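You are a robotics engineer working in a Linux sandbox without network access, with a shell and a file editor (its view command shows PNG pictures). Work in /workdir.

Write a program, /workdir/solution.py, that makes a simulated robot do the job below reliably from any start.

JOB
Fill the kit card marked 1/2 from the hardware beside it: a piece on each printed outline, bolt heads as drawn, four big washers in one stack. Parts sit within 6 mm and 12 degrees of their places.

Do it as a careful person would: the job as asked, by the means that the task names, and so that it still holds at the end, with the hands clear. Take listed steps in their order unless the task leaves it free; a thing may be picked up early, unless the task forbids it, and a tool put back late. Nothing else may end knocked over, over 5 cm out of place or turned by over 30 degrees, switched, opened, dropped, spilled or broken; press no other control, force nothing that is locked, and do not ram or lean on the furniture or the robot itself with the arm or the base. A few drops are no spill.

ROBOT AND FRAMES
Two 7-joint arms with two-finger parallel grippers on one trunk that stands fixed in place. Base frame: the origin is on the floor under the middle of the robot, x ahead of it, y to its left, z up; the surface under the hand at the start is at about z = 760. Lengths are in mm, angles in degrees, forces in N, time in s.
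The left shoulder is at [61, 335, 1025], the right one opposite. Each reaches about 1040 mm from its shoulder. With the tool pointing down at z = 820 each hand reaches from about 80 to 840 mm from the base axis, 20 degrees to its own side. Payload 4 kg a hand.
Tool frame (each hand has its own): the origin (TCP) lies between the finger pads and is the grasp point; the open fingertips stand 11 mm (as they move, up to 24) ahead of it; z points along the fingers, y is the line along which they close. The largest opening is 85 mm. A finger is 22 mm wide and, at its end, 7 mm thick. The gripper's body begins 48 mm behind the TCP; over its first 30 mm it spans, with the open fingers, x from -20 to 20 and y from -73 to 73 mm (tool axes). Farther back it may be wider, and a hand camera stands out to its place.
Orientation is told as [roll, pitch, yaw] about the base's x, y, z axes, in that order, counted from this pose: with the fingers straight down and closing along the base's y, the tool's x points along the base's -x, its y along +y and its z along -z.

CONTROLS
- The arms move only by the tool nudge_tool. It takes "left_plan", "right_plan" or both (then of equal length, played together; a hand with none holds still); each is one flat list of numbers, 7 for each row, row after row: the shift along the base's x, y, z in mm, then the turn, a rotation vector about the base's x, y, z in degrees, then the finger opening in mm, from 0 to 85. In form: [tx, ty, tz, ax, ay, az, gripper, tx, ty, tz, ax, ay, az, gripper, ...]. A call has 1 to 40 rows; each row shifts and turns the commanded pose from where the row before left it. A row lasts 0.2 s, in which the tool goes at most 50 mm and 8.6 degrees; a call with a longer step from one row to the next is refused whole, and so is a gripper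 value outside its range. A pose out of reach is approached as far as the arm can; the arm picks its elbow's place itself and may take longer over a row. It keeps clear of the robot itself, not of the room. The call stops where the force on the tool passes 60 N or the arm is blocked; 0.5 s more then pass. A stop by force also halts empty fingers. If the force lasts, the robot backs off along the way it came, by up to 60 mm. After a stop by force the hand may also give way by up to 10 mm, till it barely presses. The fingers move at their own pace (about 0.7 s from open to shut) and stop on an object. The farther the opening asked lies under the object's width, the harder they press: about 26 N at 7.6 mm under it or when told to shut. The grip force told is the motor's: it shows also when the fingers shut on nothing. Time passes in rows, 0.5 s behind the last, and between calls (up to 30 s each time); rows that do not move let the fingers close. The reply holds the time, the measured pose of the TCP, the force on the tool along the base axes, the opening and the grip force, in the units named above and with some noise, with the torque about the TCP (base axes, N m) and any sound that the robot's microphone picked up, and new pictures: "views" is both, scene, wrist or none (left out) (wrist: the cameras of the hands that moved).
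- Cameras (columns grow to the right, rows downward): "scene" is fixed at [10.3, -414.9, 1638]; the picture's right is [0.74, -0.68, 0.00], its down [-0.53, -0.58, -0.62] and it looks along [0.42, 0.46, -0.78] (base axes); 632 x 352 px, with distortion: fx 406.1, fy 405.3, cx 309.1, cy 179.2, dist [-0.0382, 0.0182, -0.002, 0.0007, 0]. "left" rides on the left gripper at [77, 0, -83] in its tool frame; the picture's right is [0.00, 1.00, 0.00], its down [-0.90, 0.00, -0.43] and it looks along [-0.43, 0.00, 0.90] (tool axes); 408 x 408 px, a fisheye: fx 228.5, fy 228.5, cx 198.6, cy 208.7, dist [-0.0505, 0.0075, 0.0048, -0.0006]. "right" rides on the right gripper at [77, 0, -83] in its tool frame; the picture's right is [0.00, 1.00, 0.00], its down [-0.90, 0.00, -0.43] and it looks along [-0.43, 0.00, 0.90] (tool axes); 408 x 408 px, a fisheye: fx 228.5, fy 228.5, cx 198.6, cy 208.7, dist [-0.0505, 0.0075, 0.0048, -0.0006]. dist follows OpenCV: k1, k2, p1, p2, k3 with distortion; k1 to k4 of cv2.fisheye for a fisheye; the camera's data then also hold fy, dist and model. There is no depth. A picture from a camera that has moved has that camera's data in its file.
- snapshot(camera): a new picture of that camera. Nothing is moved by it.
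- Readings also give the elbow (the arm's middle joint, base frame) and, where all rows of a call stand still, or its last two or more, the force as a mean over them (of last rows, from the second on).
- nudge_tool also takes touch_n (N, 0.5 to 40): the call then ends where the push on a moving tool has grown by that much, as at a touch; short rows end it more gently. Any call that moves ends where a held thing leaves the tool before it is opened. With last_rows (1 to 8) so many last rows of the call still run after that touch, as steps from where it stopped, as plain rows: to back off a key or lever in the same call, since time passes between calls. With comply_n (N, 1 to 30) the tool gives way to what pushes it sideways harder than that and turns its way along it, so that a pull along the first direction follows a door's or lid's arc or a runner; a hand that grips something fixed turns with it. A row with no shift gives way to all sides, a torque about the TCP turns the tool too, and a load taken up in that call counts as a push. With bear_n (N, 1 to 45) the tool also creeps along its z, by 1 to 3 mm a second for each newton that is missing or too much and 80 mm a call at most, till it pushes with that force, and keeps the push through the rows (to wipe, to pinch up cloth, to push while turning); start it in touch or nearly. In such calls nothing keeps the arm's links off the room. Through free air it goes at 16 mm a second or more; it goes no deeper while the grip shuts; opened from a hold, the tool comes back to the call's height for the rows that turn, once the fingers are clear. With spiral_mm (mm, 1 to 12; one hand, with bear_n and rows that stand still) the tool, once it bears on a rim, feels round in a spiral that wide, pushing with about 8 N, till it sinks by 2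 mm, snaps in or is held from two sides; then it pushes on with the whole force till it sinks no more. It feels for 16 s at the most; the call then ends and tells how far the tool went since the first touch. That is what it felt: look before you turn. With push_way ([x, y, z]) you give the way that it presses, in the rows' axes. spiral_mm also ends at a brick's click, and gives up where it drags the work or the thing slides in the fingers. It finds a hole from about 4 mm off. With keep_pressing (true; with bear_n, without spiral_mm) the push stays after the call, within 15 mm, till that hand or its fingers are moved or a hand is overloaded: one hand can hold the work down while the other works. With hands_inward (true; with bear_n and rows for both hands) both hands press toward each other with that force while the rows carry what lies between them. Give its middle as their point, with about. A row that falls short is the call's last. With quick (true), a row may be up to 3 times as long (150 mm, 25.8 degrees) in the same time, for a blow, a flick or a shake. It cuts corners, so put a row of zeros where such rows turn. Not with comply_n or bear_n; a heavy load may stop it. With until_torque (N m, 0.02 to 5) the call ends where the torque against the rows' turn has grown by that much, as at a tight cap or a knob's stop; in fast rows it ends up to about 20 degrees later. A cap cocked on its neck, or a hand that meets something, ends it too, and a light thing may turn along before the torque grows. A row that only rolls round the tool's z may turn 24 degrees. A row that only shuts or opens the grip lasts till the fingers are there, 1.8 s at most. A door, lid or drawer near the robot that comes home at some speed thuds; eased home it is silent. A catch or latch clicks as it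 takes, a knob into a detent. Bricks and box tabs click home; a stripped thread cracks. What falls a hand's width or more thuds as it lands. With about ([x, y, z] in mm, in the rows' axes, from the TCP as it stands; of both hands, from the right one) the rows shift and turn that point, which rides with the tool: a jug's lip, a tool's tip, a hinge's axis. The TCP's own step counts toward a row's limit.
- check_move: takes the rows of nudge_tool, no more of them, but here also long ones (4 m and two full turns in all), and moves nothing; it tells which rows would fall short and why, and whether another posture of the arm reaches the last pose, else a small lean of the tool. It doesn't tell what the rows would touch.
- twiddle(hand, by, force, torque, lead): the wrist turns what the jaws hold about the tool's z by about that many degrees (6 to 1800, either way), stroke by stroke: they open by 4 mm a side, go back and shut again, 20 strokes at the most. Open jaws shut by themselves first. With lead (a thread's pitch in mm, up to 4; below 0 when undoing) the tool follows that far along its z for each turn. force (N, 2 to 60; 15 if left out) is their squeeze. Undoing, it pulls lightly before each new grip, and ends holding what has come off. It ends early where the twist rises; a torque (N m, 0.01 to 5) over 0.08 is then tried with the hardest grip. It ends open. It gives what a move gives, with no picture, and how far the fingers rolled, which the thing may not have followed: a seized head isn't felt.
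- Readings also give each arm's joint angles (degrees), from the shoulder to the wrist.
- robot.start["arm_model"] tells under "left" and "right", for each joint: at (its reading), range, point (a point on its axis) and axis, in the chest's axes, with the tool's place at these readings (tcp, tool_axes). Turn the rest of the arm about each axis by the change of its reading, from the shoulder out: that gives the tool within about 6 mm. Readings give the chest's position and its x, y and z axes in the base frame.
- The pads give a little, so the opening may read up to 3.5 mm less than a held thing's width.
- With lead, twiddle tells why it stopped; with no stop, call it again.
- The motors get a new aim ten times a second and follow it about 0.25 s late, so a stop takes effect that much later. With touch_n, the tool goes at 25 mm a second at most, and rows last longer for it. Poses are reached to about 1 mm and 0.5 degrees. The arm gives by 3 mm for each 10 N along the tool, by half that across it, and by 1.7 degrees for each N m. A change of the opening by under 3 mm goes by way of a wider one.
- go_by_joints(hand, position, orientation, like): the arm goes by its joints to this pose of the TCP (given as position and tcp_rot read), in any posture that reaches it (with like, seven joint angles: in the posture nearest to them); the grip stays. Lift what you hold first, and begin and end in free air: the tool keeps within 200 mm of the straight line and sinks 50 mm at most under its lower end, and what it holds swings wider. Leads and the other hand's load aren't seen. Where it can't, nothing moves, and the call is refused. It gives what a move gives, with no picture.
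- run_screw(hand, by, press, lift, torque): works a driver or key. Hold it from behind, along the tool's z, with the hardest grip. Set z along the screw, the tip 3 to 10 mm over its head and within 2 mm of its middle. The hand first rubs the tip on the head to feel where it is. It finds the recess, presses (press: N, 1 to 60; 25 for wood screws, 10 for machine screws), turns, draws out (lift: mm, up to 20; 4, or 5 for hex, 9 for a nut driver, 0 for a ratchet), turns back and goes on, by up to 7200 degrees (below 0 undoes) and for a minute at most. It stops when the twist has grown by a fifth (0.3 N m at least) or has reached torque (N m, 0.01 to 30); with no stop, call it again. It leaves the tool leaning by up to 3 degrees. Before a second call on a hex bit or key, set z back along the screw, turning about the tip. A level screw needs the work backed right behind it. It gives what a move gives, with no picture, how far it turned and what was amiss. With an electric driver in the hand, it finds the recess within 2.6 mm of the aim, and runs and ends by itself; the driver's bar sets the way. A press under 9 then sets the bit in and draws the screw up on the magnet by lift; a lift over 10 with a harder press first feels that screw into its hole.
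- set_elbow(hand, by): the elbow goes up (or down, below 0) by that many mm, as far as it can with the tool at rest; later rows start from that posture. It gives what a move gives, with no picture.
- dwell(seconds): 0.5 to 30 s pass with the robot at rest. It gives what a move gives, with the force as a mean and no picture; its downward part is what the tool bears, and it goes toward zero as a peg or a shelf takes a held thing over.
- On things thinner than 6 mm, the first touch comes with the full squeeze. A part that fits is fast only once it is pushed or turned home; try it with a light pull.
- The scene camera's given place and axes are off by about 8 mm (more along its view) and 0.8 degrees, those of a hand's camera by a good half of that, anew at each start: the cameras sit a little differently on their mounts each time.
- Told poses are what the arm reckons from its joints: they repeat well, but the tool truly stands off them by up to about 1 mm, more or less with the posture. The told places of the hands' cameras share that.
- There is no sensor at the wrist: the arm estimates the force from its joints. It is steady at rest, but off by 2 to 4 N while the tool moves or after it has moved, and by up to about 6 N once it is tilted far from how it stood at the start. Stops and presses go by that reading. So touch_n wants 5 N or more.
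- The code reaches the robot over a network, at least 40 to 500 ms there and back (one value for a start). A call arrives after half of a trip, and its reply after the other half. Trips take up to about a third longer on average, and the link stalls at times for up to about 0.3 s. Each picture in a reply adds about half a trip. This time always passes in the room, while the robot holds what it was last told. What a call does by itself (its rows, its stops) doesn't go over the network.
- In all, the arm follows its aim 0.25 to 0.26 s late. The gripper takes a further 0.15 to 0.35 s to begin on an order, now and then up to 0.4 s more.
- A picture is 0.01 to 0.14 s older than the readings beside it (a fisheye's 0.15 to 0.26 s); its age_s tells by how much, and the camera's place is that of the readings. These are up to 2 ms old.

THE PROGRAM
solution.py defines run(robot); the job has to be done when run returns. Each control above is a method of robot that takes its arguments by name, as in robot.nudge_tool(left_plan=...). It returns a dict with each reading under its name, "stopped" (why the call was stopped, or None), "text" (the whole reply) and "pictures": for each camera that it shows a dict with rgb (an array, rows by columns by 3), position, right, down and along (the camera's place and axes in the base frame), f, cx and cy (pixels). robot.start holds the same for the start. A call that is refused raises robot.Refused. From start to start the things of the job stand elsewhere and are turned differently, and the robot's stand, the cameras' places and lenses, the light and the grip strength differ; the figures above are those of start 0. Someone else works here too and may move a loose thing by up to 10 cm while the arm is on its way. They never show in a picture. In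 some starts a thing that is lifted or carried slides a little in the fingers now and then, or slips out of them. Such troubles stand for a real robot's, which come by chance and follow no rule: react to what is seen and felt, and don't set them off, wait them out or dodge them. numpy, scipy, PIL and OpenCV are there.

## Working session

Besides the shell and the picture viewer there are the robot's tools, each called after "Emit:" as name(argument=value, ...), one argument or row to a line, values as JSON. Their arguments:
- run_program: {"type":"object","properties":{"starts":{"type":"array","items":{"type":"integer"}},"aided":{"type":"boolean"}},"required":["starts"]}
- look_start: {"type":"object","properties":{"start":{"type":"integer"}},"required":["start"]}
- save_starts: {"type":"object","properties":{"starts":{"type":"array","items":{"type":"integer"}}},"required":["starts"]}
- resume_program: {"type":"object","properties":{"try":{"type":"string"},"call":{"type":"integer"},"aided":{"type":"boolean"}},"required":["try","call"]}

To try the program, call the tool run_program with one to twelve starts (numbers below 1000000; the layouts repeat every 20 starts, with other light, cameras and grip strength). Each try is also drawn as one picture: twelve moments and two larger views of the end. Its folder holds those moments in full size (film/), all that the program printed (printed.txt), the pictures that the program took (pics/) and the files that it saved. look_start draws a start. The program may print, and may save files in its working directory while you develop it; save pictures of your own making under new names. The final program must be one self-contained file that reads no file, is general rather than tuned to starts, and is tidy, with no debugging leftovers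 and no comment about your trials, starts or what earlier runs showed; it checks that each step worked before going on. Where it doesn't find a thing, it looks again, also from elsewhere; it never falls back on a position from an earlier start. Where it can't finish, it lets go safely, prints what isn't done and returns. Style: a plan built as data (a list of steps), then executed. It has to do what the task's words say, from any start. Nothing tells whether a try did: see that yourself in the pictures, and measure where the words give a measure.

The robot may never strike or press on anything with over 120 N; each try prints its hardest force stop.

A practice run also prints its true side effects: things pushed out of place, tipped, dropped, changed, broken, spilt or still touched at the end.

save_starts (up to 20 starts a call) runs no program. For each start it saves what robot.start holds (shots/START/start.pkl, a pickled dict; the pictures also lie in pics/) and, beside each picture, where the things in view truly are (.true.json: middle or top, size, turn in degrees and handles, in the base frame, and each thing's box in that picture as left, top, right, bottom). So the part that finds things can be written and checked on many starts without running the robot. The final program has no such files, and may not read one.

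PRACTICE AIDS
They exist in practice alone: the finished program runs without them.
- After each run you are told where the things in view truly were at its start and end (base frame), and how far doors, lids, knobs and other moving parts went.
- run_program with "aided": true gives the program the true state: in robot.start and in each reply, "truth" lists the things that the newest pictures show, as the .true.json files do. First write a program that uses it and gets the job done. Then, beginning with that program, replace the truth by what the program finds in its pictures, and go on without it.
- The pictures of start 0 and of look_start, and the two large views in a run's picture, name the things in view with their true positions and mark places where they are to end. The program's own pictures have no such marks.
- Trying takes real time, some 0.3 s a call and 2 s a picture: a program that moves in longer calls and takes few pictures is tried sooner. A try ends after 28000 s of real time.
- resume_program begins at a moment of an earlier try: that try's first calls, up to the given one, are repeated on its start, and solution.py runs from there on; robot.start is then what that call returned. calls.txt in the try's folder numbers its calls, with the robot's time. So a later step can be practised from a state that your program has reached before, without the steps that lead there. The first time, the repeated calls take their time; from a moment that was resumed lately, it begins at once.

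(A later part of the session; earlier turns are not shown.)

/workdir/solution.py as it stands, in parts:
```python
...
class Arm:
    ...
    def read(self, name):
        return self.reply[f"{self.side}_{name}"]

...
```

```bash
cd /workdir && cmp solution.py final_v3.py && echo same && python -c "import ast;ast.parse(open('solution.py').read());print('ok')" && ls -d runs/035_* && ls runs/035_* | head -40 && cat meas.py
```

```text
same
ok
runs/035_start119235
runs/035_start120341
runs/035_start231459
runs/035_start342560
runs/035_start453672
runs/035_start564784
runs/035_start675896
runs/035_start786907
runs/035_start897013
runs/035_start908129
runs/035_start119235:
calls.txt
film
film.png
pics
printed.txt
solution.py

runs/035_start120341:
calls.txt
film
film.png
pics
printed.txt
solution.py

runs/035_start231459:
calls.txt
film
film.png
pics
printed.txt
solution.py

runs/035_start342560:
calls.txt
film
film.png
pics
printed.txt
solution.py

runs/035_start453672:
calls.txt
film
film.png
pics
printed.txt
solution.py

# each line: start | card x y yaw | 2 thick, handle, 4 stubby, 2 nuts as x y yaw | washers x y ...
import sys
from dev import *
for line in sys.stdin.read().strip().split('\n'):
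    s,c,p,w=[np.array(a.split(),float) for a in line.split('|')]
    card=np.array([c[0],c[1],763,0,0,c[2]]); p=p.reshape(9,3); w=w.reshape(-1,2)
    kinds=[THICK]*2+[HANDLE]+[STUBBY]*4+[NUT]*2; E=[]; used=set()
    for k,(x,y,a) in list(zip(kinds,p))+[(WASHER,(*q,0)) for q in w]:
        l=to_local(card,np.array([x,y,763.])); sl=min((t for t in SLOTS if t.kind is k),key=lambda t:distance(l,(t.u,t.v))); used.add(sl.name)
        E.append((distance(l,(sl.u,sl.v)),0 if k is WASHER else abs(wrap(a-c[2]-sl.turn,k.period)),sl.name))
    print(int(s[0]),'slots',len(used),'worst %.1f mm (%s), %.0f deg'%(max(E)[0],max(E)[2],max(e[1] for e in E)))
```

```bash
cd /workdir && for d in runs/035_*; do echo "== $d"; tail -n 3 $d/printed.txt; done; grep -nE "open\(|truth|imwrite|pickle|np\.load|np\.save" solution.py
```

```text
== runs/035_start119235
The card is filled.
== runs/035_start120341
The card is filled.
== runs/035_start231459
The card is filled.
== runs/035_start342560
The card is filled.
== runs/035_start453672
The card is filled.
== runs/035_start564784
The card is filled.
== runs/035_start675896
The card is filled.
== runs/035_start786907
The card is filled.
== runs/035_start897013
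The card is filled.
== runs/035_start908129
The card is filled.
```

View /workdir/runs/035_start119235/film.png

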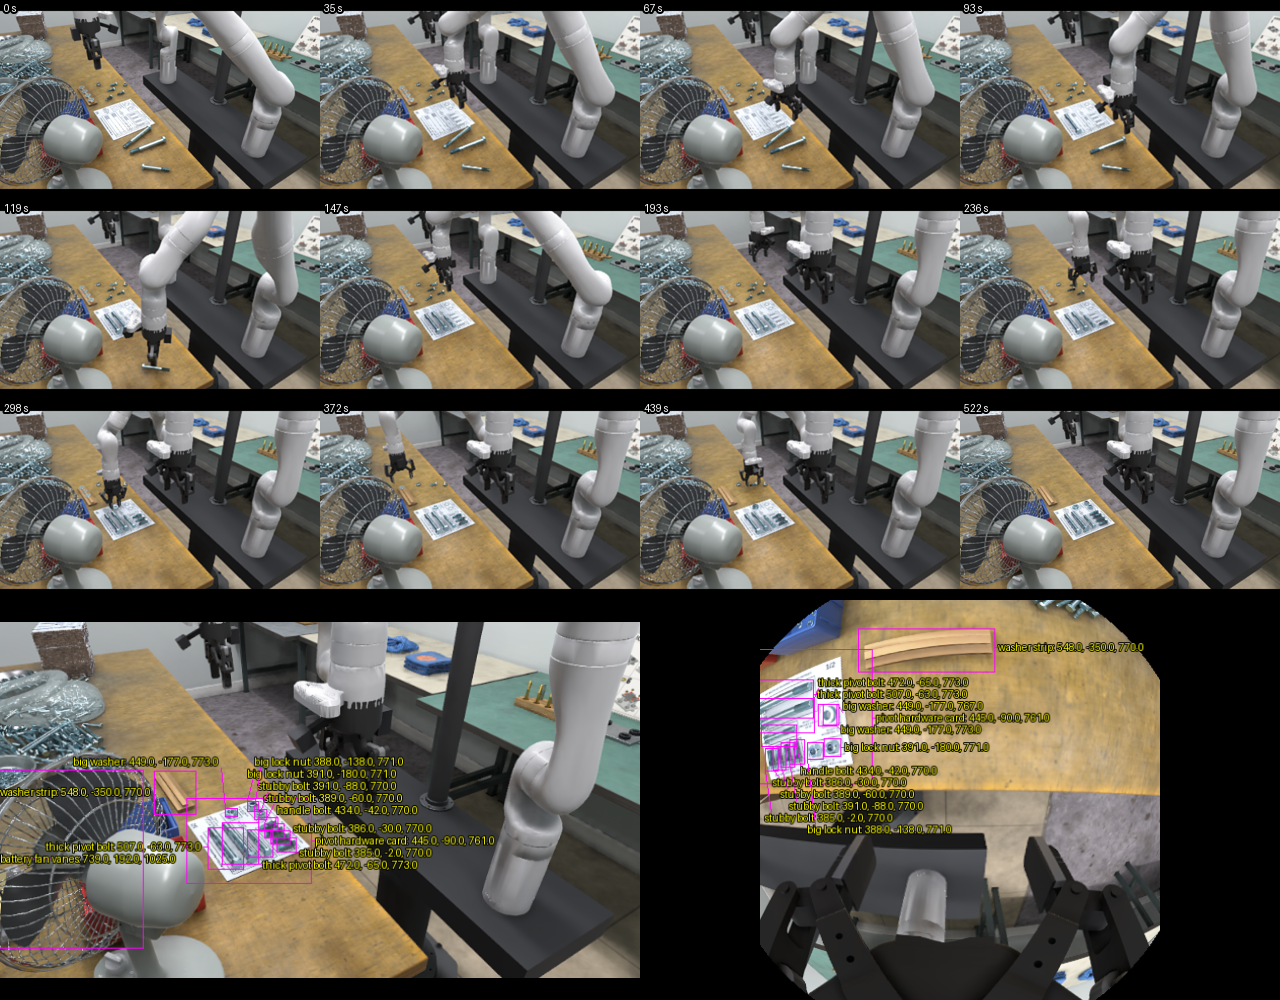

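```bash
cd /workdir && for d in runs/035_*; do cmp $d/solution.py solution.py && echo "$d same"; done
```

```text
runs/035_start119235 same
runs/035_start120341 same
runs/035_start231459 same
runs/035_start342560 same
runs/035_start453672 same
runs/035_start564784 same
runs/035_start675896 same
runs/035_start786907 same
runs/035_start897013 same
runs/035_start908129 same
```

Emit:
run_program(
  starts=[310402,421505,532608,643710,754811,865912,976014,187117,298218,409323],
)

```text
start 310402: the program ran to its end; ended at 496 s after 190 calls; force stops 0; side effects: none; picture: runs/036_start310402/film.png
truly, at the start (base frame, mm): pivot hardware card middle [387.0, -52.0, 761.0], turned -94.0 degrees; thick pivot bolt middle [385.0, 125.0, 770.0], turned 3.0 degrees; thick pivot bolt middle [380.0, 185.0, 770.0], turned -2.0 degrees; handle bolt middle [386.0, 326.0, 768.0], turned 170.0 degrees; stubby bolt middle [300.0, -235.0, 768.0], turned -14.0 degrees; stubby bolt middle [298.0, -289.0, 768.0], turned 28.0 degrees; stubby bolt middle [307.0, -369.0, 768.0], turned -13.0 degrees; stubby bolt middle [402.0, -271.0, 768.0], turned 44.0 degrees; big lock nut middle [403.0, -339.0, 768.0], turned 73.0 degrees; big lock nut middle [322.0, -415.0, 768.0], turned -160.0 degrees; big washer middle [471.0, -234.0, 781.0], turned -89.0 degrees; big washer middle [472.0, -284.0, 781.0], turned -89.0 degrees; big washer middle [473.0, -334.0, 781.0], turned -89.0 degrees; big washer middle [474.0, -384.0, 781.0], turned -89.0 degrees; small washer middle [571.0, -114.0, 766.0], turned 149.0 degrees; small washer middle [599.0, -76.0, 766.0], turned 139.0 degrees
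truly, at the end (base frame, mm): pivot hardware card middle [387.0, -53.0, 761.0], turned -94.0 degrees; thick pivot bolt middle [454.0, -33.0, 773.0], turned -94.0 degrees; thick pivot bolt middle [418.0, -30.0, 773.0], turned -94.0 degrees; handle bolt middle [383.0, -2.0, 770.0], turned -94.0 degrees; stubby bolt middle [339.0, 43.0, 770.0], turned -4.0 degrees; stubby bolt middle [335.0, -15.0, 770.0], turned -4.0 degrees; stubby bolt middle [333.0, -43.0, 770.0], turned -3.0 degrees; stubby bolt middle [337.0, 14.0, 770.0], turned -4.0 degrees; big lock nut middle [323.0, -94.0, 771.0], turned 87.0 degrees; big lock nut middle [321.0, -134.0, 771.0], turned -154.0 degrees; big washer middle [381.0, -140.0, 764.0], turned -94.0 degrees; big washer middle [381.0, -140.0, 767.0], turned -83.0 degrees; big washer middle [381.0, -140.0, 770.0], turned -93.0 degrees; big washer middle [381.0, -140.0, 773.0], turned -93.0 degrees; washer strip middle [472.0, -309.0, 770.0], turned -89.0 degrees; battery fan vanes middle [689.0, 242.0, 1025.0], turned to 0.0 degrees (shut 0.0, open 180.0)
truly, parts that move: battery fan vanes turns from 0 (shut) to 180 (open) degrees: 0 at the start, 0 to 0 on the way, 0 at the end
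The card is filled.

start 421505: the program ran to its end; ended at 566 s after 189 calls; force stops 0; side effects: none; picture: runs/036_start421505/film.png
truly, at the start (base frame, mm): pivot hardware card middle [561.0, 22.0, 761.0], turned -93.0 degrees; thick pivot bolt middle [535.0, 225.0, 770.0], turned 3.0 degrees; thick pivot bolt middle [530.0, 285.0, 770.0], turned -2.0 degrees; handle bolt middle [511.0, 397.0, 768.0], turned 123.0 degrees; stubby bolt middle [450.0, -136.0, 768.0], turned -2.0 degrees; stubby bolt middle [456.0, -191.0, 768.0], turned 5.0 degrees; stubby bolt middle [461.0, -282.0, 768.0], turned 9.0 degrees; stubby bolt middle [536.0, -165.0, 768.0], turned 21.0 degrees; big lock nut middle [569.0, -227.0, 768.0], turned 132.0 degrees; big lock nut middle [494.0, -348.0, 768.0], turned -25.0 degrees; big washer middle [635.0, -158.0, 781.0], turned -83.0 degrees; big washer middle [641.0, -208.0, 781.0], turned -83.0 degrees; big washer middle [647.0, -257.0, 781.0], turned -83.0 degrees; big washer middle [652.0, -307.0, 781.0], turned -83.0 degrees; washer strip middle [644.0, -232.0, 770.0], turned -83.0 degrees; reject bin middle [790.0, 175.0, 805.0], turned 90.0 degrees
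truly, at the end (base frame, mm): pivot hardware card middle [561.0, 22.0, 761.0], turned -93.0 degrees; thick pivot bolt middle [625.0, 41.0, 773.0], turned -93.0 degrees; thick pivot bolt middle [591.0, 43.0, 773.0], turned -93.0 degrees; handle bolt middle [556.0, 71.0, 770.0], turned -93.0 degrees; stubby bolt middle [511.0, 88.0, 770.0], turned -4.0 degrees; stubby bolt middle [509.0, 59.0, 770.0], turned -3.0 degrees; stubby bolt middle [507.0, 30.0, 770.0], turned -4.0 degrees; stubby bolt middle [513.0, 117.0, 770.0], turned -4.0 degrees; big lock nut middle [497.0, -17.0, 771.0], turned 147.0 degrees; big lock nut middle [494.0, -60.0, 771.0], turned -34.0 degrees; big washer middle [555.0, -66.0, 764.0], turned -94.0 degrees; big washer middle [555.0, -67.0, 767.0], turned -89.0 degrees; big washer middle [555.0, -67.0, 770.0], turned -112.0 degrees; big washer middle [555.0, -67.0, 773.0], turned -97.0 degrees; washer strip middle [644.0, -232.0, 770.0], turned -83.0 degrees
truly, parts that move: battery fan vanes turns from 0 (shut) to 180 (open) degrees: 0 at the start, 0 to 0 on the way, 0 at the end; battery fan speed dial turns from 0 (shut) to 120 (open) degrees: 0 at the start, 0 to 0 on the way, 0 at the end
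The card is filled.

start 532608: the program ran to its end; ended at 496 s after 190 calls; force stops 0; side effects: none; picture: runs/036_start532608/film.png
truly, at the start (base frame, mm): pivot hardware card middle [340.0, 9.0, 761.0], turned -94.0 degrees; thick pivot bolt middle [335.0, 175.0, 770.0], turned 3.0 degrees; thick pivot bolt middle [330.0, 235.0, 770.0], turned -2.0 degrees; handle bolt middle [301.0, 347.0, 768.0], turned 40.0 degrees; stubby bolt middle [284.0, -175.0, 768.0], turned 11.0 degrees; stubby bolt middle [242.0, -242.0, 768.0], turned 14.0 degrees; stubby bolt middle [379.0, -336.0, 768.0], turned 25.0 degrees; stubby bolt middle [357.0, -200.0, 768.0], turned 0.0 degrees; big lock nut middle [433.0, -424.0, 768.0], turned -148.0 degrees; big lock nut middle [367.0, -259.0, 768.0], turned -62.0 degrees; big washer middle [454.0, -192.0, 781.0], turned -93.0 degrees; big washer middle [452.0, -242.0, 781.0], turned -93.0 degrees; big washer middle [450.0, -292.0, 781.0], turned -93.0 degrees; big washer middle [448.0, -342.0, 781.0], turned -93.0 degrees; thin long bolt middle [643.0, -471.0, 815.0], turned 109.0 degrees; thin long bolt middle [645.0, -425.0, 798.0], turned 136.0 degrees
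truly, at the end (base frame, mm): pivot hardware card middle [341.0, 8.0, 761.0], turned -94.0 degrees; thick pivot bolt middle [406.0, 28.0, 773.0], turned -94.0 degrees; thick pivot bolt middle [370.0, 31.0, 773.0], turned -94.0 degrees; handle bolt middle [335.0, 61.0, 770.0], turned -94.0 degrees; stubby bolt middle [294.0, 105.0, 770.0], turned -4.0 degrees; stubby bolt middle [288.0, 45.0, 770.0], turned -4.0 degrees; stubby bolt middle [288.0, 18.0, 770.0], turned -4.0 degrees; stubby bolt middle [290.0, 75.0, 770.0], turned -4.0 degrees; big lock nut middle [273.0, -73.0, 771.0], turned -154.0 degrees; big lock nut middle [276.0, -31.0, 771.0], turned -34.0 degrees; big washer middle [334.0, -78.0, 764.0], turned -95.0 degrees; big washer middle [334.0, -78.0, 767.0], turned -95.0 degrees; big washer middle [333.0, -78.0, 773.0], turned -92.0 degrees; battery fan vanes middle [639.0, 292.0, 1025.0], turned to 0.0 degrees (shut 0.0, open 180.0); washer strip middle [451.0, -267.0, 770.0], turned -93.0 degrees; battery fan middle [612.0, 324.0, 959.0], turned 40.0 degrees
truly, parts that move: battery fan vanes turns from 0 (shut) to 180 (open) degrees: 0 at the start, 0 to 0 on the way, 0 at the end
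The card is filled.

start 643710: the program ran to its end; ended at 520 s after 189 calls; force stops 0; side effects: none; picture: runs/036_start643710/film.png
truly, at the start (base frame, mm): pivot hardware card middle [506.0, 4.0, 761.0], turned -96.0 degrees; thick pivot bolt middle [485.0, 175.0, 770.0], turned 3.0 degrees; thick pivot bolt middle [544.0, 293.0, 770.0], turned -89.0 degrees; handle bolt middle [443.0, 229.0, 768.0], turned 175.0 degrees; stubby bolt middle [432.0, -173.0, 768.0], turned -4.0 degrees; stubby bolt middle [416.0, -243.0, 768.0], turned 3.0 degrees; stubby bolt middle [479.0, -311.0, 768.0], turned 24.0 degrees; stubby bolt middle [498.0, -197.0, 768.0], turned 1.0 degrees; big lock nut middle [499.0, -436.0, 768.0], turned -34.0 degrees; big lock nut middle [498.0, -259.0, 768.0], turned -125.0 degrees; big washer middle [599.0, -202.0, 781.0], turned -85.0 degrees; big washer middle [603.0, -251.0, 781.0], turned -85.0 degrees; big washer middle [607.0, -301.0, 781.0], turned -85.0 degrees; big washer middle [612.0, -351.0, 781.0], turned -85.0 degrees; washer strip middle [605.0, -276.0, 770.0], turned -85.0 degrees; small washer middle [665.0, 4.0, 765.0], turned 145.0 degrees
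truly, at the end (base frame, mm): pivot hardware card middle [506.0, 4.0, 761.0], turned -96.0 degrees; thick pivot bolt middle [573.0, 22.0, 773.0], turned -96.0 degrees; thick pivot bolt middle [537.0, 25.0, 773.0], turned -96.0 degrees; handle bolt middle [503.0, 56.0, 770.0], turned -96.0 degrees; stubby bolt middle [463.0, 102.0, 770.0], turned -6.0 degrees; stubby bolt middle [454.0, 44.0, 770.0], turned -6.0 degrees; stubby bolt middle [451.0, 15.0, 770.0], turned -5.0 degrees; stubby bolt middle [457.0, 73.0, 770.0], turned -6.0 degrees; big lock nut middle [435.0, -75.0, 771.0], turned -36.0 degrees; big lock nut middle [440.0, -33.0, 771.0], turned -156.0 degrees; big washer middle [495.0, -83.0, 764.0], turned -95.0 degrees; big washer middle [495.0, -83.0, 767.0], turned -95.0 degrees; big washer middle [495.0, -83.0, 770.0], turned -95.0 degrees; big washer middle [495.0, -83.0, 773.0], turned -95.0 degrees; washer strip middle [605.0, -276.0, 770.0], turned -85.0 degrees; battery fan vanes middle [789.0, 292.0, 1025.0], turned to 0.0 degrees (shut 0.0, open 180.0)
truly, parts that move: battery fan vanes turns from 0 (shut) to 180 (open) degrees: 0 at the start, 0 to 0 on the way, 0 at the end; battery fan speed dial turns from 0 (shut) to 120 (open) degrees: 0 at the start, 0 to 0 on the way, 0 at the end
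The card is filled.

start 754811: the program ran to its end; ended at 593 s after 192 calls; force stops 0; side effects: none; picture: runs/036_start754811/film.png
truly, at the start (base frame, mm): pivot hardware card middle [456.0, 38.0, 761.0], turned -84.0 degrees; thick pivot bolt middle [435.0, 225.0, 770.0], turned 3.0 degrees; thick pivot bolt middle [430.0, 285.0, 770.0], turned -2.0 degrees; handle bolt middle [457.0, 368.0, 768.0], turned 80.0 degrees; stubby bolt middle [362.0, -133.0, 768.0], turned -16.0 degrees; stubby bolt middle [393.0, -183.0, 768.0], turned 14.0 degrees; stubby bolt middle [374.0, -235.0, 768.0], turned -15.0 degrees; stubby bolt middle [452.0, -125.0, 768.0], turned 20.0 degrees; big lock nut middle [497.0, -377.0, 768.0], turned 155.0 degrees; big lock nut middle [443.0, -296.0, 768.0], turned 110.0 degrees; big washer middle [539.0, -154.0, 781.0], turned -83.0 degrees; big washer middle [545.0, -203.0, 781.0], turned -83.0 degrees; big washer middle [551.0, -253.0, 781.0], turned -83.0 degrees; big washer middle [557.0, -302.0, 781.0], turned -83.0 degrees; washer strip middle [548.0, -228.0, 770.0], turned -83.0 degrees; thin long bolt middle [701.0, -440.0, 780.0], turned -42.0 degrees
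truly, at the end (base frame, mm): pivot hardware card middle [457.0, 37.0, 761.0], turned -84.0 degrees; thick pivot bolt middle [517.0, 66.0, 773.0], turned -85.0 degrees; thick pivot bolt middle [482.0, 63.0, 773.0], turned -84.0 degrees; handle bolt middle [441.0, 86.0, 770.0], turned -84.0 degrees; stubby bolt middle [396.0, 97.0, 770.0], turned 3.0 degrees; stubby bolt middle [400.0, 66.0, 770.0], turned 5.0 degrees; stubby bolt middle [403.0, 37.0, 770.0], turned 5.0 degrees; stubby bolt middle [394.0, 125.0, 770.0], turned 4.0 degrees; big lock nut middle [404.0, -53.0, 771.0], turned 155.0 degrees; big lock nut middle [399.0, -12.0, 771.0], turned 96.0 degrees; big washer middle [462.0, -50.0, 767.0], turned -84.0 degrees; big washer middle [462.0, -50.0, 773.0], turned -84.0 degrees; washer strip middle [548.0, -228.0, 770.0], turned -83.0 degrees; battery fan vanes middle [738.0, 342.0, 1025.0], turned to 0.0 degrees (shut 0.0, open 180.0); battery fan middle [712.0, 374.0, 959.0], turned 40.0 degrees; rusty small nut middle [675.0, 195.0, 769.0], turned 135.0 degrees
truly, parts that move: battery fan vanes turns from 0 (shut) to 180 (open) degrees: 0 at the start, 0 to 0 on the way, 0 at the end; battery fan speed dial turns from 0 (shut) to 120 (open) degrees: 0 at the start, 0 to 0 on the way, 0 at the end
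The card is filled.

start 865912: the program ran to its end; ended at 591 s after 189 calls; force stops 0; side effects: none; picture: runs/036_start865912/film.png
truly, at the start (base frame, mm): pivot hardware card middle [354.0, 84.0, 761.0], turned -94.0 degrees; thick pivot bolt middle [335.0, 275.0, 770.0], turned 3.0 degrees; thick pivot bolt middle [330.0, 335.0, 770.0], turned -2.0 degrees; handle bolt middle [346.0, 438.0, 768.0], turned 24.0 degrees; stubby bolt middle [242.0, -74.0, 768.0], turned -8.0 degrees; stubby bolt middle [279.0, -122.0, 768.0], turned 23.0 degrees; stubby bolt middle [319.0, -185.0, 768.0], turned -25.0 degrees; stubby bolt middle [347.0, -80.0, 768.0], turned 46.0 degrees; big lock nut middle [403.0, -270.0, 768.0], turned 18.0 degrees; big lock nut middle [389.0, -142.0, 768.0], turned 15.0 degrees; big washer middle [459.0, -110.0, 781.0], turned -87.0 degrees; big washer middle [462.0, -160.0, 781.0], turned -87.0 degrees; big washer middle [464.0, -210.0, 781.0], turned -87.0 degrees; big washer middle [467.0, -260.0, 781.0], turned -87.0 degrees; battery fan vanes middle [638.0, 392.0, 1025.0], turned to 0.0 degrees (shut 0.0, open 180.0); reject bin middle [590.0, 225.0, 805.0], turned 90.0 degrees
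truly, at the end (base frame, mm): pivot hardware card middle [354.0, 84.0, 761.0], turned -94.0 degrees; thick pivot bolt middle [419.0, 104.0, 773.0], turned -94.0 degrees; thick pivot bolt middle [383.0, 108.0, 773.0], turned -94.0 degrees; handle bolt middle [350.0, 135.0, 770.0], turned -94.0 degrees; stubby bolt middle [303.0, 151.0, 770.0], turned -4.0 degrees; stubby bolt middle [302.0, 124.0, 770.0], turned -4.0 degrees; stubby bolt middle [300.0, 93.0, 770.0], turned -4.0 degrees; stubby bolt middle [307.0, 181.0, 770.0], turned -4.0 degrees; big lock nut middle [287.0, 3.0, 771.0], turned 26.0 degrees; big lock nut middle [290.0, 45.0, 771.0], turned 26.0 degrees; big washer middle [347.0, -4.0, 764.0], turned -93.0 degrees; big washer middle [347.0, -4.0, 767.0], turned -93.0 degrees; big washer middle [347.0, -4.0, 773.0], turned -93.0 degrees; battery fan vanes middle [638.0, 392.0, 1025.0], turned to 0.0 degrees (shut 0.0, open 180.0); washer strip middle [463.0, -185.0, 770.0], turned -87.0 degrees; battery fan middle [612.0, 424.0, 959.0], turned 40.0 degrees
truly, parts that move: battery fan vanes turns from 0 (shut) to 180 (open) degrees: 0 at the start, 0 to 0 on the way, 0 at the end; battery fan speed dial turns from 0 (shut) to 120 (open) degrees: 0 at the start, 0 to 0 on the way, 0 at the end
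The card is filled.

start 976014: the program ran to its end; ended at 503 s after 189 calls; force stops 0; side effects: none; picture: runs/036_start976014/film.png
truly, at the start (base frame, mm): pivot hardware card middle [443.0, -46.0, 761.0], turned -98.0 degrees; thick pivot bolt middle [435.0, 125.0, 770.0], turned 3.0 degrees; thick pivot bolt middle [502.0, 249.0, 770.0], turned 96.0 degrees; handle bolt middle [392.0, 280.0, 768.0], turned -162.0 degrees; stubby bolt middle [370.0, -229.0, 768.0], turned -3.0 degrees; stubby bolt middle [367.0, -294.0, 768.0], turned 9.0 degrees; stubby bolt middle [448.0, -298.0, 768.0], turned -21.0 degrees; stubby bolt middle [458.0, -225.0, 768.0], turned 29.0 degrees; big lock nut middle [406.0, -443.0, 768.0], turned -111.0 degrees; big lock nut middle [411.0, -387.0, 768.0], turned -68.0 degrees; big washer middle [564.0, -234.0, 781.0], turned -99.0 degrees; big washer middle [556.0, -283.0, 781.0], turned -99.0 degrees; big washer middle [548.0, -332.0, 781.0], turned -99.0 degrees; big washer middle [540.0, -382.0, 781.0], turned -99.0 degrees; washer strip middle [552.0, -308.0, 770.0], turned -99.0 degrees; small washer middle [620.0, -85.0, 766.0], turned 129.0 degrees
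truly, at the end (base frame, mm): pivot hardware card middle [443.0, -45.0, 761.0], turned -98.0 degrees; thick pivot bolt middle [508.0, -31.0, 773.0], turned -98.0 degrees; thick pivot bolt middle [474.0, -28.0, 773.0], turned -98.0 degrees; handle bolt middle [442.0, 6.0, 770.0], turned -98.0 degrees; stubby bolt middle [398.0, 25.0, 770.0], turned -8.0 degrees; stubby bolt middle [389.0, -32.0, 770.0], turned -8.0 degrees; stubby bolt middle [394.0, -3.0, 770.0], turned -8.0 degrees; stubby bolt middle [402.0, 53.0, 770.0], turned -8.0 degrees; big lock nut middle [370.0, -121.0, 771.0], turned -98.0 degrees; big lock nut middle [375.0, -80.0, 771.0], turned -98.0 degrees; big washer middle [429.0, -132.0, 764.0], turned -99.0 degrees; big washer middle [429.0, -132.0, 767.0], turned -99.0 degrees; big washer middle [429.0, -132.0, 770.0], turned -106.0 degrees; big washer middle [429.0, -132.0, 773.0], turned -98.0 degrees; washer strip middle [552.0, -308.0, 770.0], turned -99.0 degrees; battery fan vanes middle [739.0, 242.0, 1025.0], turned to 0.0 degrees (shut 0.0, open 180.0)
truly, parts that move: battery fan vanes turns from 0 (shut) to 180 (open) degrees: 0 at the start, 0 to 0 on the way, 0 at the end; battery fan speed dial turns from 0 (shut) to 120 (open) degrees: 0 at the start, 0 to 0 on the way, 0 at the end
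The card is filled.

start 187117: the program ran to its end; ended at 523 s after 189 calls; force stops 0; side effects: none; picture: runs/036_start187117/film.png
truly, at the start (base frame, mm): pivot hardware card middle [403.0, -94.0, 761.0], turned -93.0 degrees; thick pivot bolt middle [385.0, 75.0, 770.0], turned 3.0 degrees; thick pivot bolt middle [351.0, 180.0, 770.0], turned 149.0 degrees; handle bolt middle [395.0, 284.0, 768.0], turned -152.0 degrees; stubby bolt middle [326.0, -283.0, 768.0], turned -10.0 degrees; stubby bolt middle [335.0, -328.0, 768.0], turned -8.0 degrees; stubby bolt middle [422.0, -403.0, 768.0], turned -19.0 degrees; stubby bolt middle [419.0, -280.0, 768.0], turned 17.0 degrees; big lock nut middle [442.0, -340.0, 768.0], turned 169.0 degrees; big lock nut middle [344.0, -462.0, 768.0], turned 127.0 degrees; big washer middle [499.0, -277.0, 781.0], turned -91.0 degrees; big washer middle [498.0, -327.0, 781.0], turned -91.0 degrees; big washer middle [497.0, -377.0, 781.0], turned -91.0 degrees; big washer middle [496.0, -427.0, 781.0], turned -91.0 degrees; thin long bolt middle [651.0, -590.0, 780.0], turned -42.0 degrees; thin long bolt middle [693.0, -571.0, 815.0], turned 109.0 degrees
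truly, at the end (base frame, mm): pivot hardware card middle [403.0, -94.0, 761.0], turned -93.0 degrees; thick pivot bolt middle [467.0, -76.0, 773.0], turned -93.0 degrees; thick pivot bolt middle [432.0, -71.0, 773.0], turned -93.0 degrees; handle bolt middle [397.0, -43.0, 770.0], turned -93.0 degrees; stubby bolt middle [353.0, -30.0, 770.0], turned -4.0 degrees; stubby bolt middle [352.0, -56.0, 770.0], turned -3.0 degrees; stubby bolt middle [349.0, -86.0, 770.0], turned -3.0 degrees; stubby bolt middle [356.0, 1.0, 770.0], turned -3.0 degrees; big lock nut middle [339.0, -135.0, 771.0], turned 147.0 degrees; big lock nut middle [337.0, -176.0, 771.0], turned 147.0 degrees; big washer middle [396.0, -182.0, 764.0], turned -94.0 degrees; big washer middle [396.0, -182.0, 767.0], turned -94.0 degrees; big washer middle [396.0, -182.0, 770.0], turned -94.0 degrees; big washer middle [397.0, -182.0, 773.0], turned -94.0 degrees; washer strip middle [498.0, -352.0, 770.0], turned -91.0 degrees; battery fan vanes middle [689.0, 192.0, 1025.0], turned to 0.0 degrees (shut 0.0, open 180.0)
truly, parts that move: battery fan vanes turns from 0 (shut) to 180 (open) degrees: 0 at the start, 0 to 0 on the way, 0 at the end
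The card is filled.

start 298218: the program ran to its end; ended at 483 s after 189 calls; force stops 0; side effects: none; picture: runs/036_start298218/film.png
truly, at the start (base frame, mm): pivot hardware card middle [398.0, -50.0, 761.0], turned -82.0 degrees; thick pivot bolt middle [366.0, 107.0, 770.0], turned 15.0 degrees; thick pivot bolt middle [380.0, 185.0, 770.0], turned -2.0 degrees; handle bolt middle [435.0, 291.0, 768.0], turned 97.0 degrees; stubby bolt middle [309.0, -232.0, 768.0], turned -22.0 degrees; stubby bolt middle [359.0, -281.0, 768.0], turned -6.0 degrees; stubby bolt middle [325.0, -365.0, 768.0], turned 19.0 degrees; stubby bolt middle [388.0, -222.0, 768.0], turned -4.0 degrees; big lock nut middle [362.0, -468.0, 768.0], turned -12.0 degrees; big lock nut middle [303.0, -306.0, 768.0], turned -15.0 degrees; big washer middle [495.0, -225.0, 781.0], turned -90.0 degrees; big washer middle [495.0, -275.0, 781.0], turned -90.0 degrees; big washer middle [495.0, -325.0, 781.0], turned -90.0 degrees; big washer middle [495.0, -375.0, 781.0], turned -90.0 degrees; thin long bolt middle [693.0, -521.0, 815.0], turned 109.0 degrees; thin long bolt middle [651.0, -540.0, 780.0], turned -42.0 degrees
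truly, at the end (base frame, mm): pivot hardware card middle [398.0, -49.0, 761.0], turned -82.0 degrees; thick pivot bolt middle [458.0, -15.0, 773.0], turned -82.0 degrees; thick pivot bolt middle [422.0, -21.0, 773.0], turned -82.0 degrees; handle bolt middle [381.0, 0.0, 770.0], turned -82.0 degrees; stubby bolt middle [335.0, 5.0, 770.0], turned 8.0 degrees; stubby bolt middle [340.0, -22.0, 770.0], turned 7.0 degrees; stubby bolt middle [345.0, -51.0, 770.0], turned 8.0 degrees; stubby bolt middle [332.0, 34.0, 770.0], turned 8.0 degrees; big lock nut middle [349.0, -143.0, 771.0], turned -22.0 degrees; big lock nut middle [344.0, -101.0, 771.0], turned -22.0 degrees; big washer middle [409.0, -137.0, 764.0], turned -82.0 degrees; big washer middle [409.0, -137.0, 767.0], turned -82.0 degrees; big washer middle [409.0, -137.0, 770.0], turned -82.0 degrees; big washer middle [409.0, -138.0, 773.0], turned -96.0 degrees; washer strip middle [495.0, -300.0, 770.0], turned -90.0 degrees; battery fan vanes middle [689.0, 242.0, 1025.0], turned to 0.0 degrees (shut 0.0, open 180.0)
truly, parts that move: battery fan vanes turns from 0 (shut) to 180 (open) degrees: 0 at the start, 0 to 0 on the way, 0 at the end
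The card is filled.

start 409323: the program ran to its end; ended at 511 s after 190 calls; force stops 0; side effects: none; picture: runs/036_start409323/film.png
truly, at the start (base frame, mm): pivot hardware card middle [508.0, -18.0, 761.0], turned -92.0 degrees; thick pivot bolt middle [481.0, 176.0, 770.0], turned -19.0 degrees; thick pivot bolt middle [497.0, 252.0, 770.0], turned -179.0 degrees; handle bolt middle [523.0, 306.0, 768.0], turned 6.0 degrees; stubby bolt middle [412.0, -185.0, 768.0], turned -6.0 degrees; stubby bolt middle [428.0, -235.0, 768.0], turned 6.0 degrees; stubby bolt middle [502.0, -332.0, 768.0], turned -17.0 degrees; stubby bolt middle [493.0, -185.0, 768.0], turned 51.0 degrees; big lock nut middle [528.0, -245.0, 768.0], turned -50.0 degrees; big lock nut middle [380.0, -339.0, 768.0], turned -87.0 degrees; big washer middle [585.0, -222.0, 781.0], turned -87.0 degrees; big washer middle [588.0, -272.0, 781.0], turned -87.0 degrees; big washer middle [590.0, -322.0, 781.0], turned -87.0 degrees; big washer middle [592.0, -371.0, 781.0], turned -87.0 degrees; washer strip middle [589.0, -297.0, 770.0], turned -87.0 degrees; small washer middle [665.0, 4.0, 765.0], turned 145.0 degrees
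truly, at the end (base frame, mm): pivot hardware card middle [508.0, -18.0, 761.0], turned -92.0 degrees; thick pivot bolt middle [571.0, 3.0, 773.0], turned -92.0 degrees; thick pivot bolt middle [538.0, 4.0, 773.0], turned -92.0 degrees; handle bolt middle [503.0, 34.0, 770.0], turned -92.0 degrees; stubby bolt middle [456.0, 47.0, 770.0], turned -2.0 degrees; stubby bolt middle [454.0, 20.0, 770.0], turned -2.0 degrees; stubby bolt middle [454.0, -10.0, 770.0], turned -3.0 degrees; stubby bolt middle [458.0, 78.0, 770.0], turned -2.0 degrees; big lock nut middle [444.0, -59.0, 771.0], turned -32.0 degrees; big lock nut middle [443.0, -100.0, 771.0], turned -92.0 degrees; big washer middle [503.0, -105.0, 764.0], turned -92.0 degrees; big washer middle [503.0, -105.0, 767.0], turned -92.0 degrees; big washer middle [503.0, -105.0, 770.0], turned -92.0 degrees; big washer middle [503.0, -105.0, 773.0], turned -97.0 degrees; washer strip middle [589.0, -297.0, 770.0], turned -87.0 degrees; battery fan vanes middle [789.0, 292.0, 1025.0], turned to 0.0 degrees (shut 0.0, open 180.0)
truly, parts that move: battery fan vanes turns from 0 (shut) to 180 (open) degrees: 0 at the start, 0 to 0 on the way, 0 at the end
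The card is filled.
```

```bash
cd /workdir && python meas.py <<'E'
310402|387 -53 -94|454 -33 -94 418 -30 -94 383 -2 -94 339 43 -4 335 -15 -4 333 -43 -3 337 14 -4 323 -94 87 321 -134 -154|381 -140 381 -140 381 -140 381 -140
421505|561 22 -93|625 41 -93 591 43 -93 556 71 -93 511 88 -4 509 59 -3 507 30 -4 513 117 -4 497 -17 147 494 -60 -34|555 -66 555 -67 555 -67 555 -67
532608|341 8 -94|406 28 -94 370 31 -94 335 61 -94 294 105 -4 288 45 -4 288 18 -4 290 75 -4 273 -73 -154 276 -31 -34|334 -78 334 -78 333 -78
643710|506 4 -96|573 22 -96 537 25 -96 503 56 -96 463 102 -6 454 44 -6 451 15 -5 457 73 -6 435 -75 -36 440 -33 -156|495 -83 495 -83 495 -83 495 -83
754811|457 37 -84|517 66 -85 482 63 -84 441 86 -84 396 97 3 400 66 5 403 37 5 394 125 4 404 -53 155 399 -12 96|462 -50 462 -50
865912|354 84 -94|419 104 -94 383 108 -94 350 135 -94 303 151 -4 302 124 -4 300 93 -4 307 181 -4 287 3 26 290 45 26|347 -4 347 -4 347 -4
976014|443 -45 -98|508 -31 -98 474 -28 -98 442 6 -98 398 25 -8 389 -32 -8 394 -3 -8 402 53 -8 370 -121 -98 375 -80 -98|429 -132 429 -132 429 -132 429 -132
187117|403 -94 -93|467 -76 -93 432 -71 -93 397 -43 -93 353 -30 -4 352 -56 -3 349 -86 -3 356 1 -3 339 -135 147 337 -176 147|396 -182 396 -182 396 -182 397 -182
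298218|398 -49 -82|458 -15 -82 422 -21 -82 381 0 -82 335 5 8 340 -22 7 345 -51 8 332 34 8 349 -143 -22 344 -101 -22|409 -137 409 -137 409 -137 409 -138
409323|508 -18 -92|571 3 -92 538 4 -92 503 34 -92 456 47 -2 454 20 -2 454 -10 -3 458 78 -2 444 -59 -32 443 -100 -92|503 -105 503 -105 503 -105 503 -105
E
cmp solution.py final_v3.py && echo unchanged; cat runs/036_*/printed.txt | sort | uniq -c
```

```text
310402 slots 10 worst 2.6 mm (lock nut 1), 1 deg
421505 slots 10 worst 2.4 mm (handle bolt), 1 deg
532608 slots 10 worst 2.3 mm (stubby bolt 3), 0 deg
643710 slots 10 worst 2.0 mm (stubby bolt 4), 1 deg
754811 slots 10 worst 2.9 mm (handle bolt), 3 deg
865912 slots 10 worst 2.6 mm (thick bolt 2), 0 deg
976014 slots 10 worst 2.9 mm (thick bolt 2), 0 deg
187117 slots 10 worst 2.8 mm (stubby bolt 2), 1 deg
298218 slots 10 worst 2.7 mm (washer stack), 1 deg
409323 slots 10 worst 1.7 mm (stubby bolt 3), 1 deg
unchanged
     10 The card is filled.
```

View /workdir/runs/036_start754811/film.png

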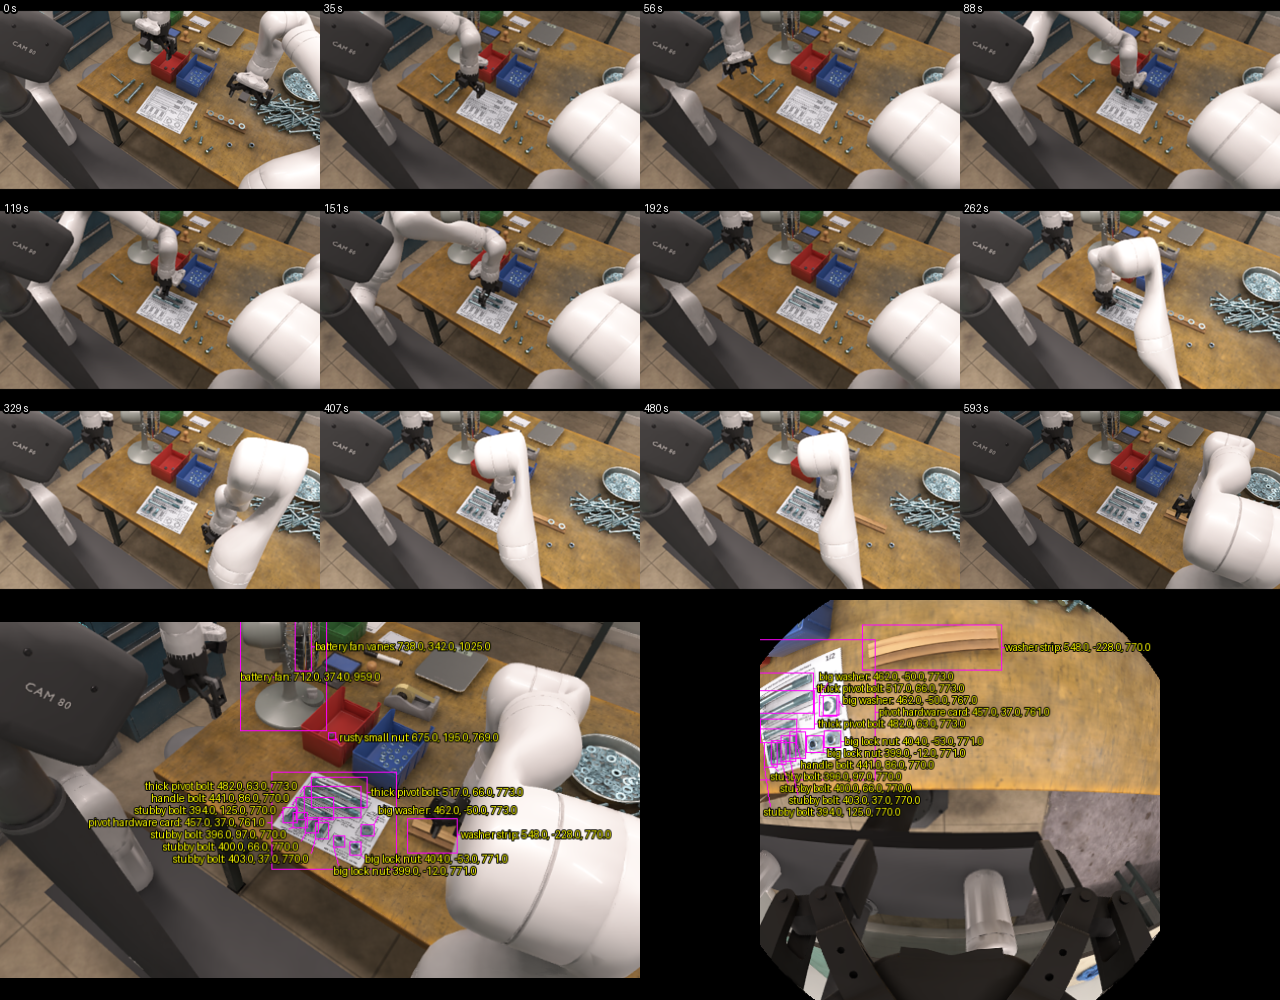

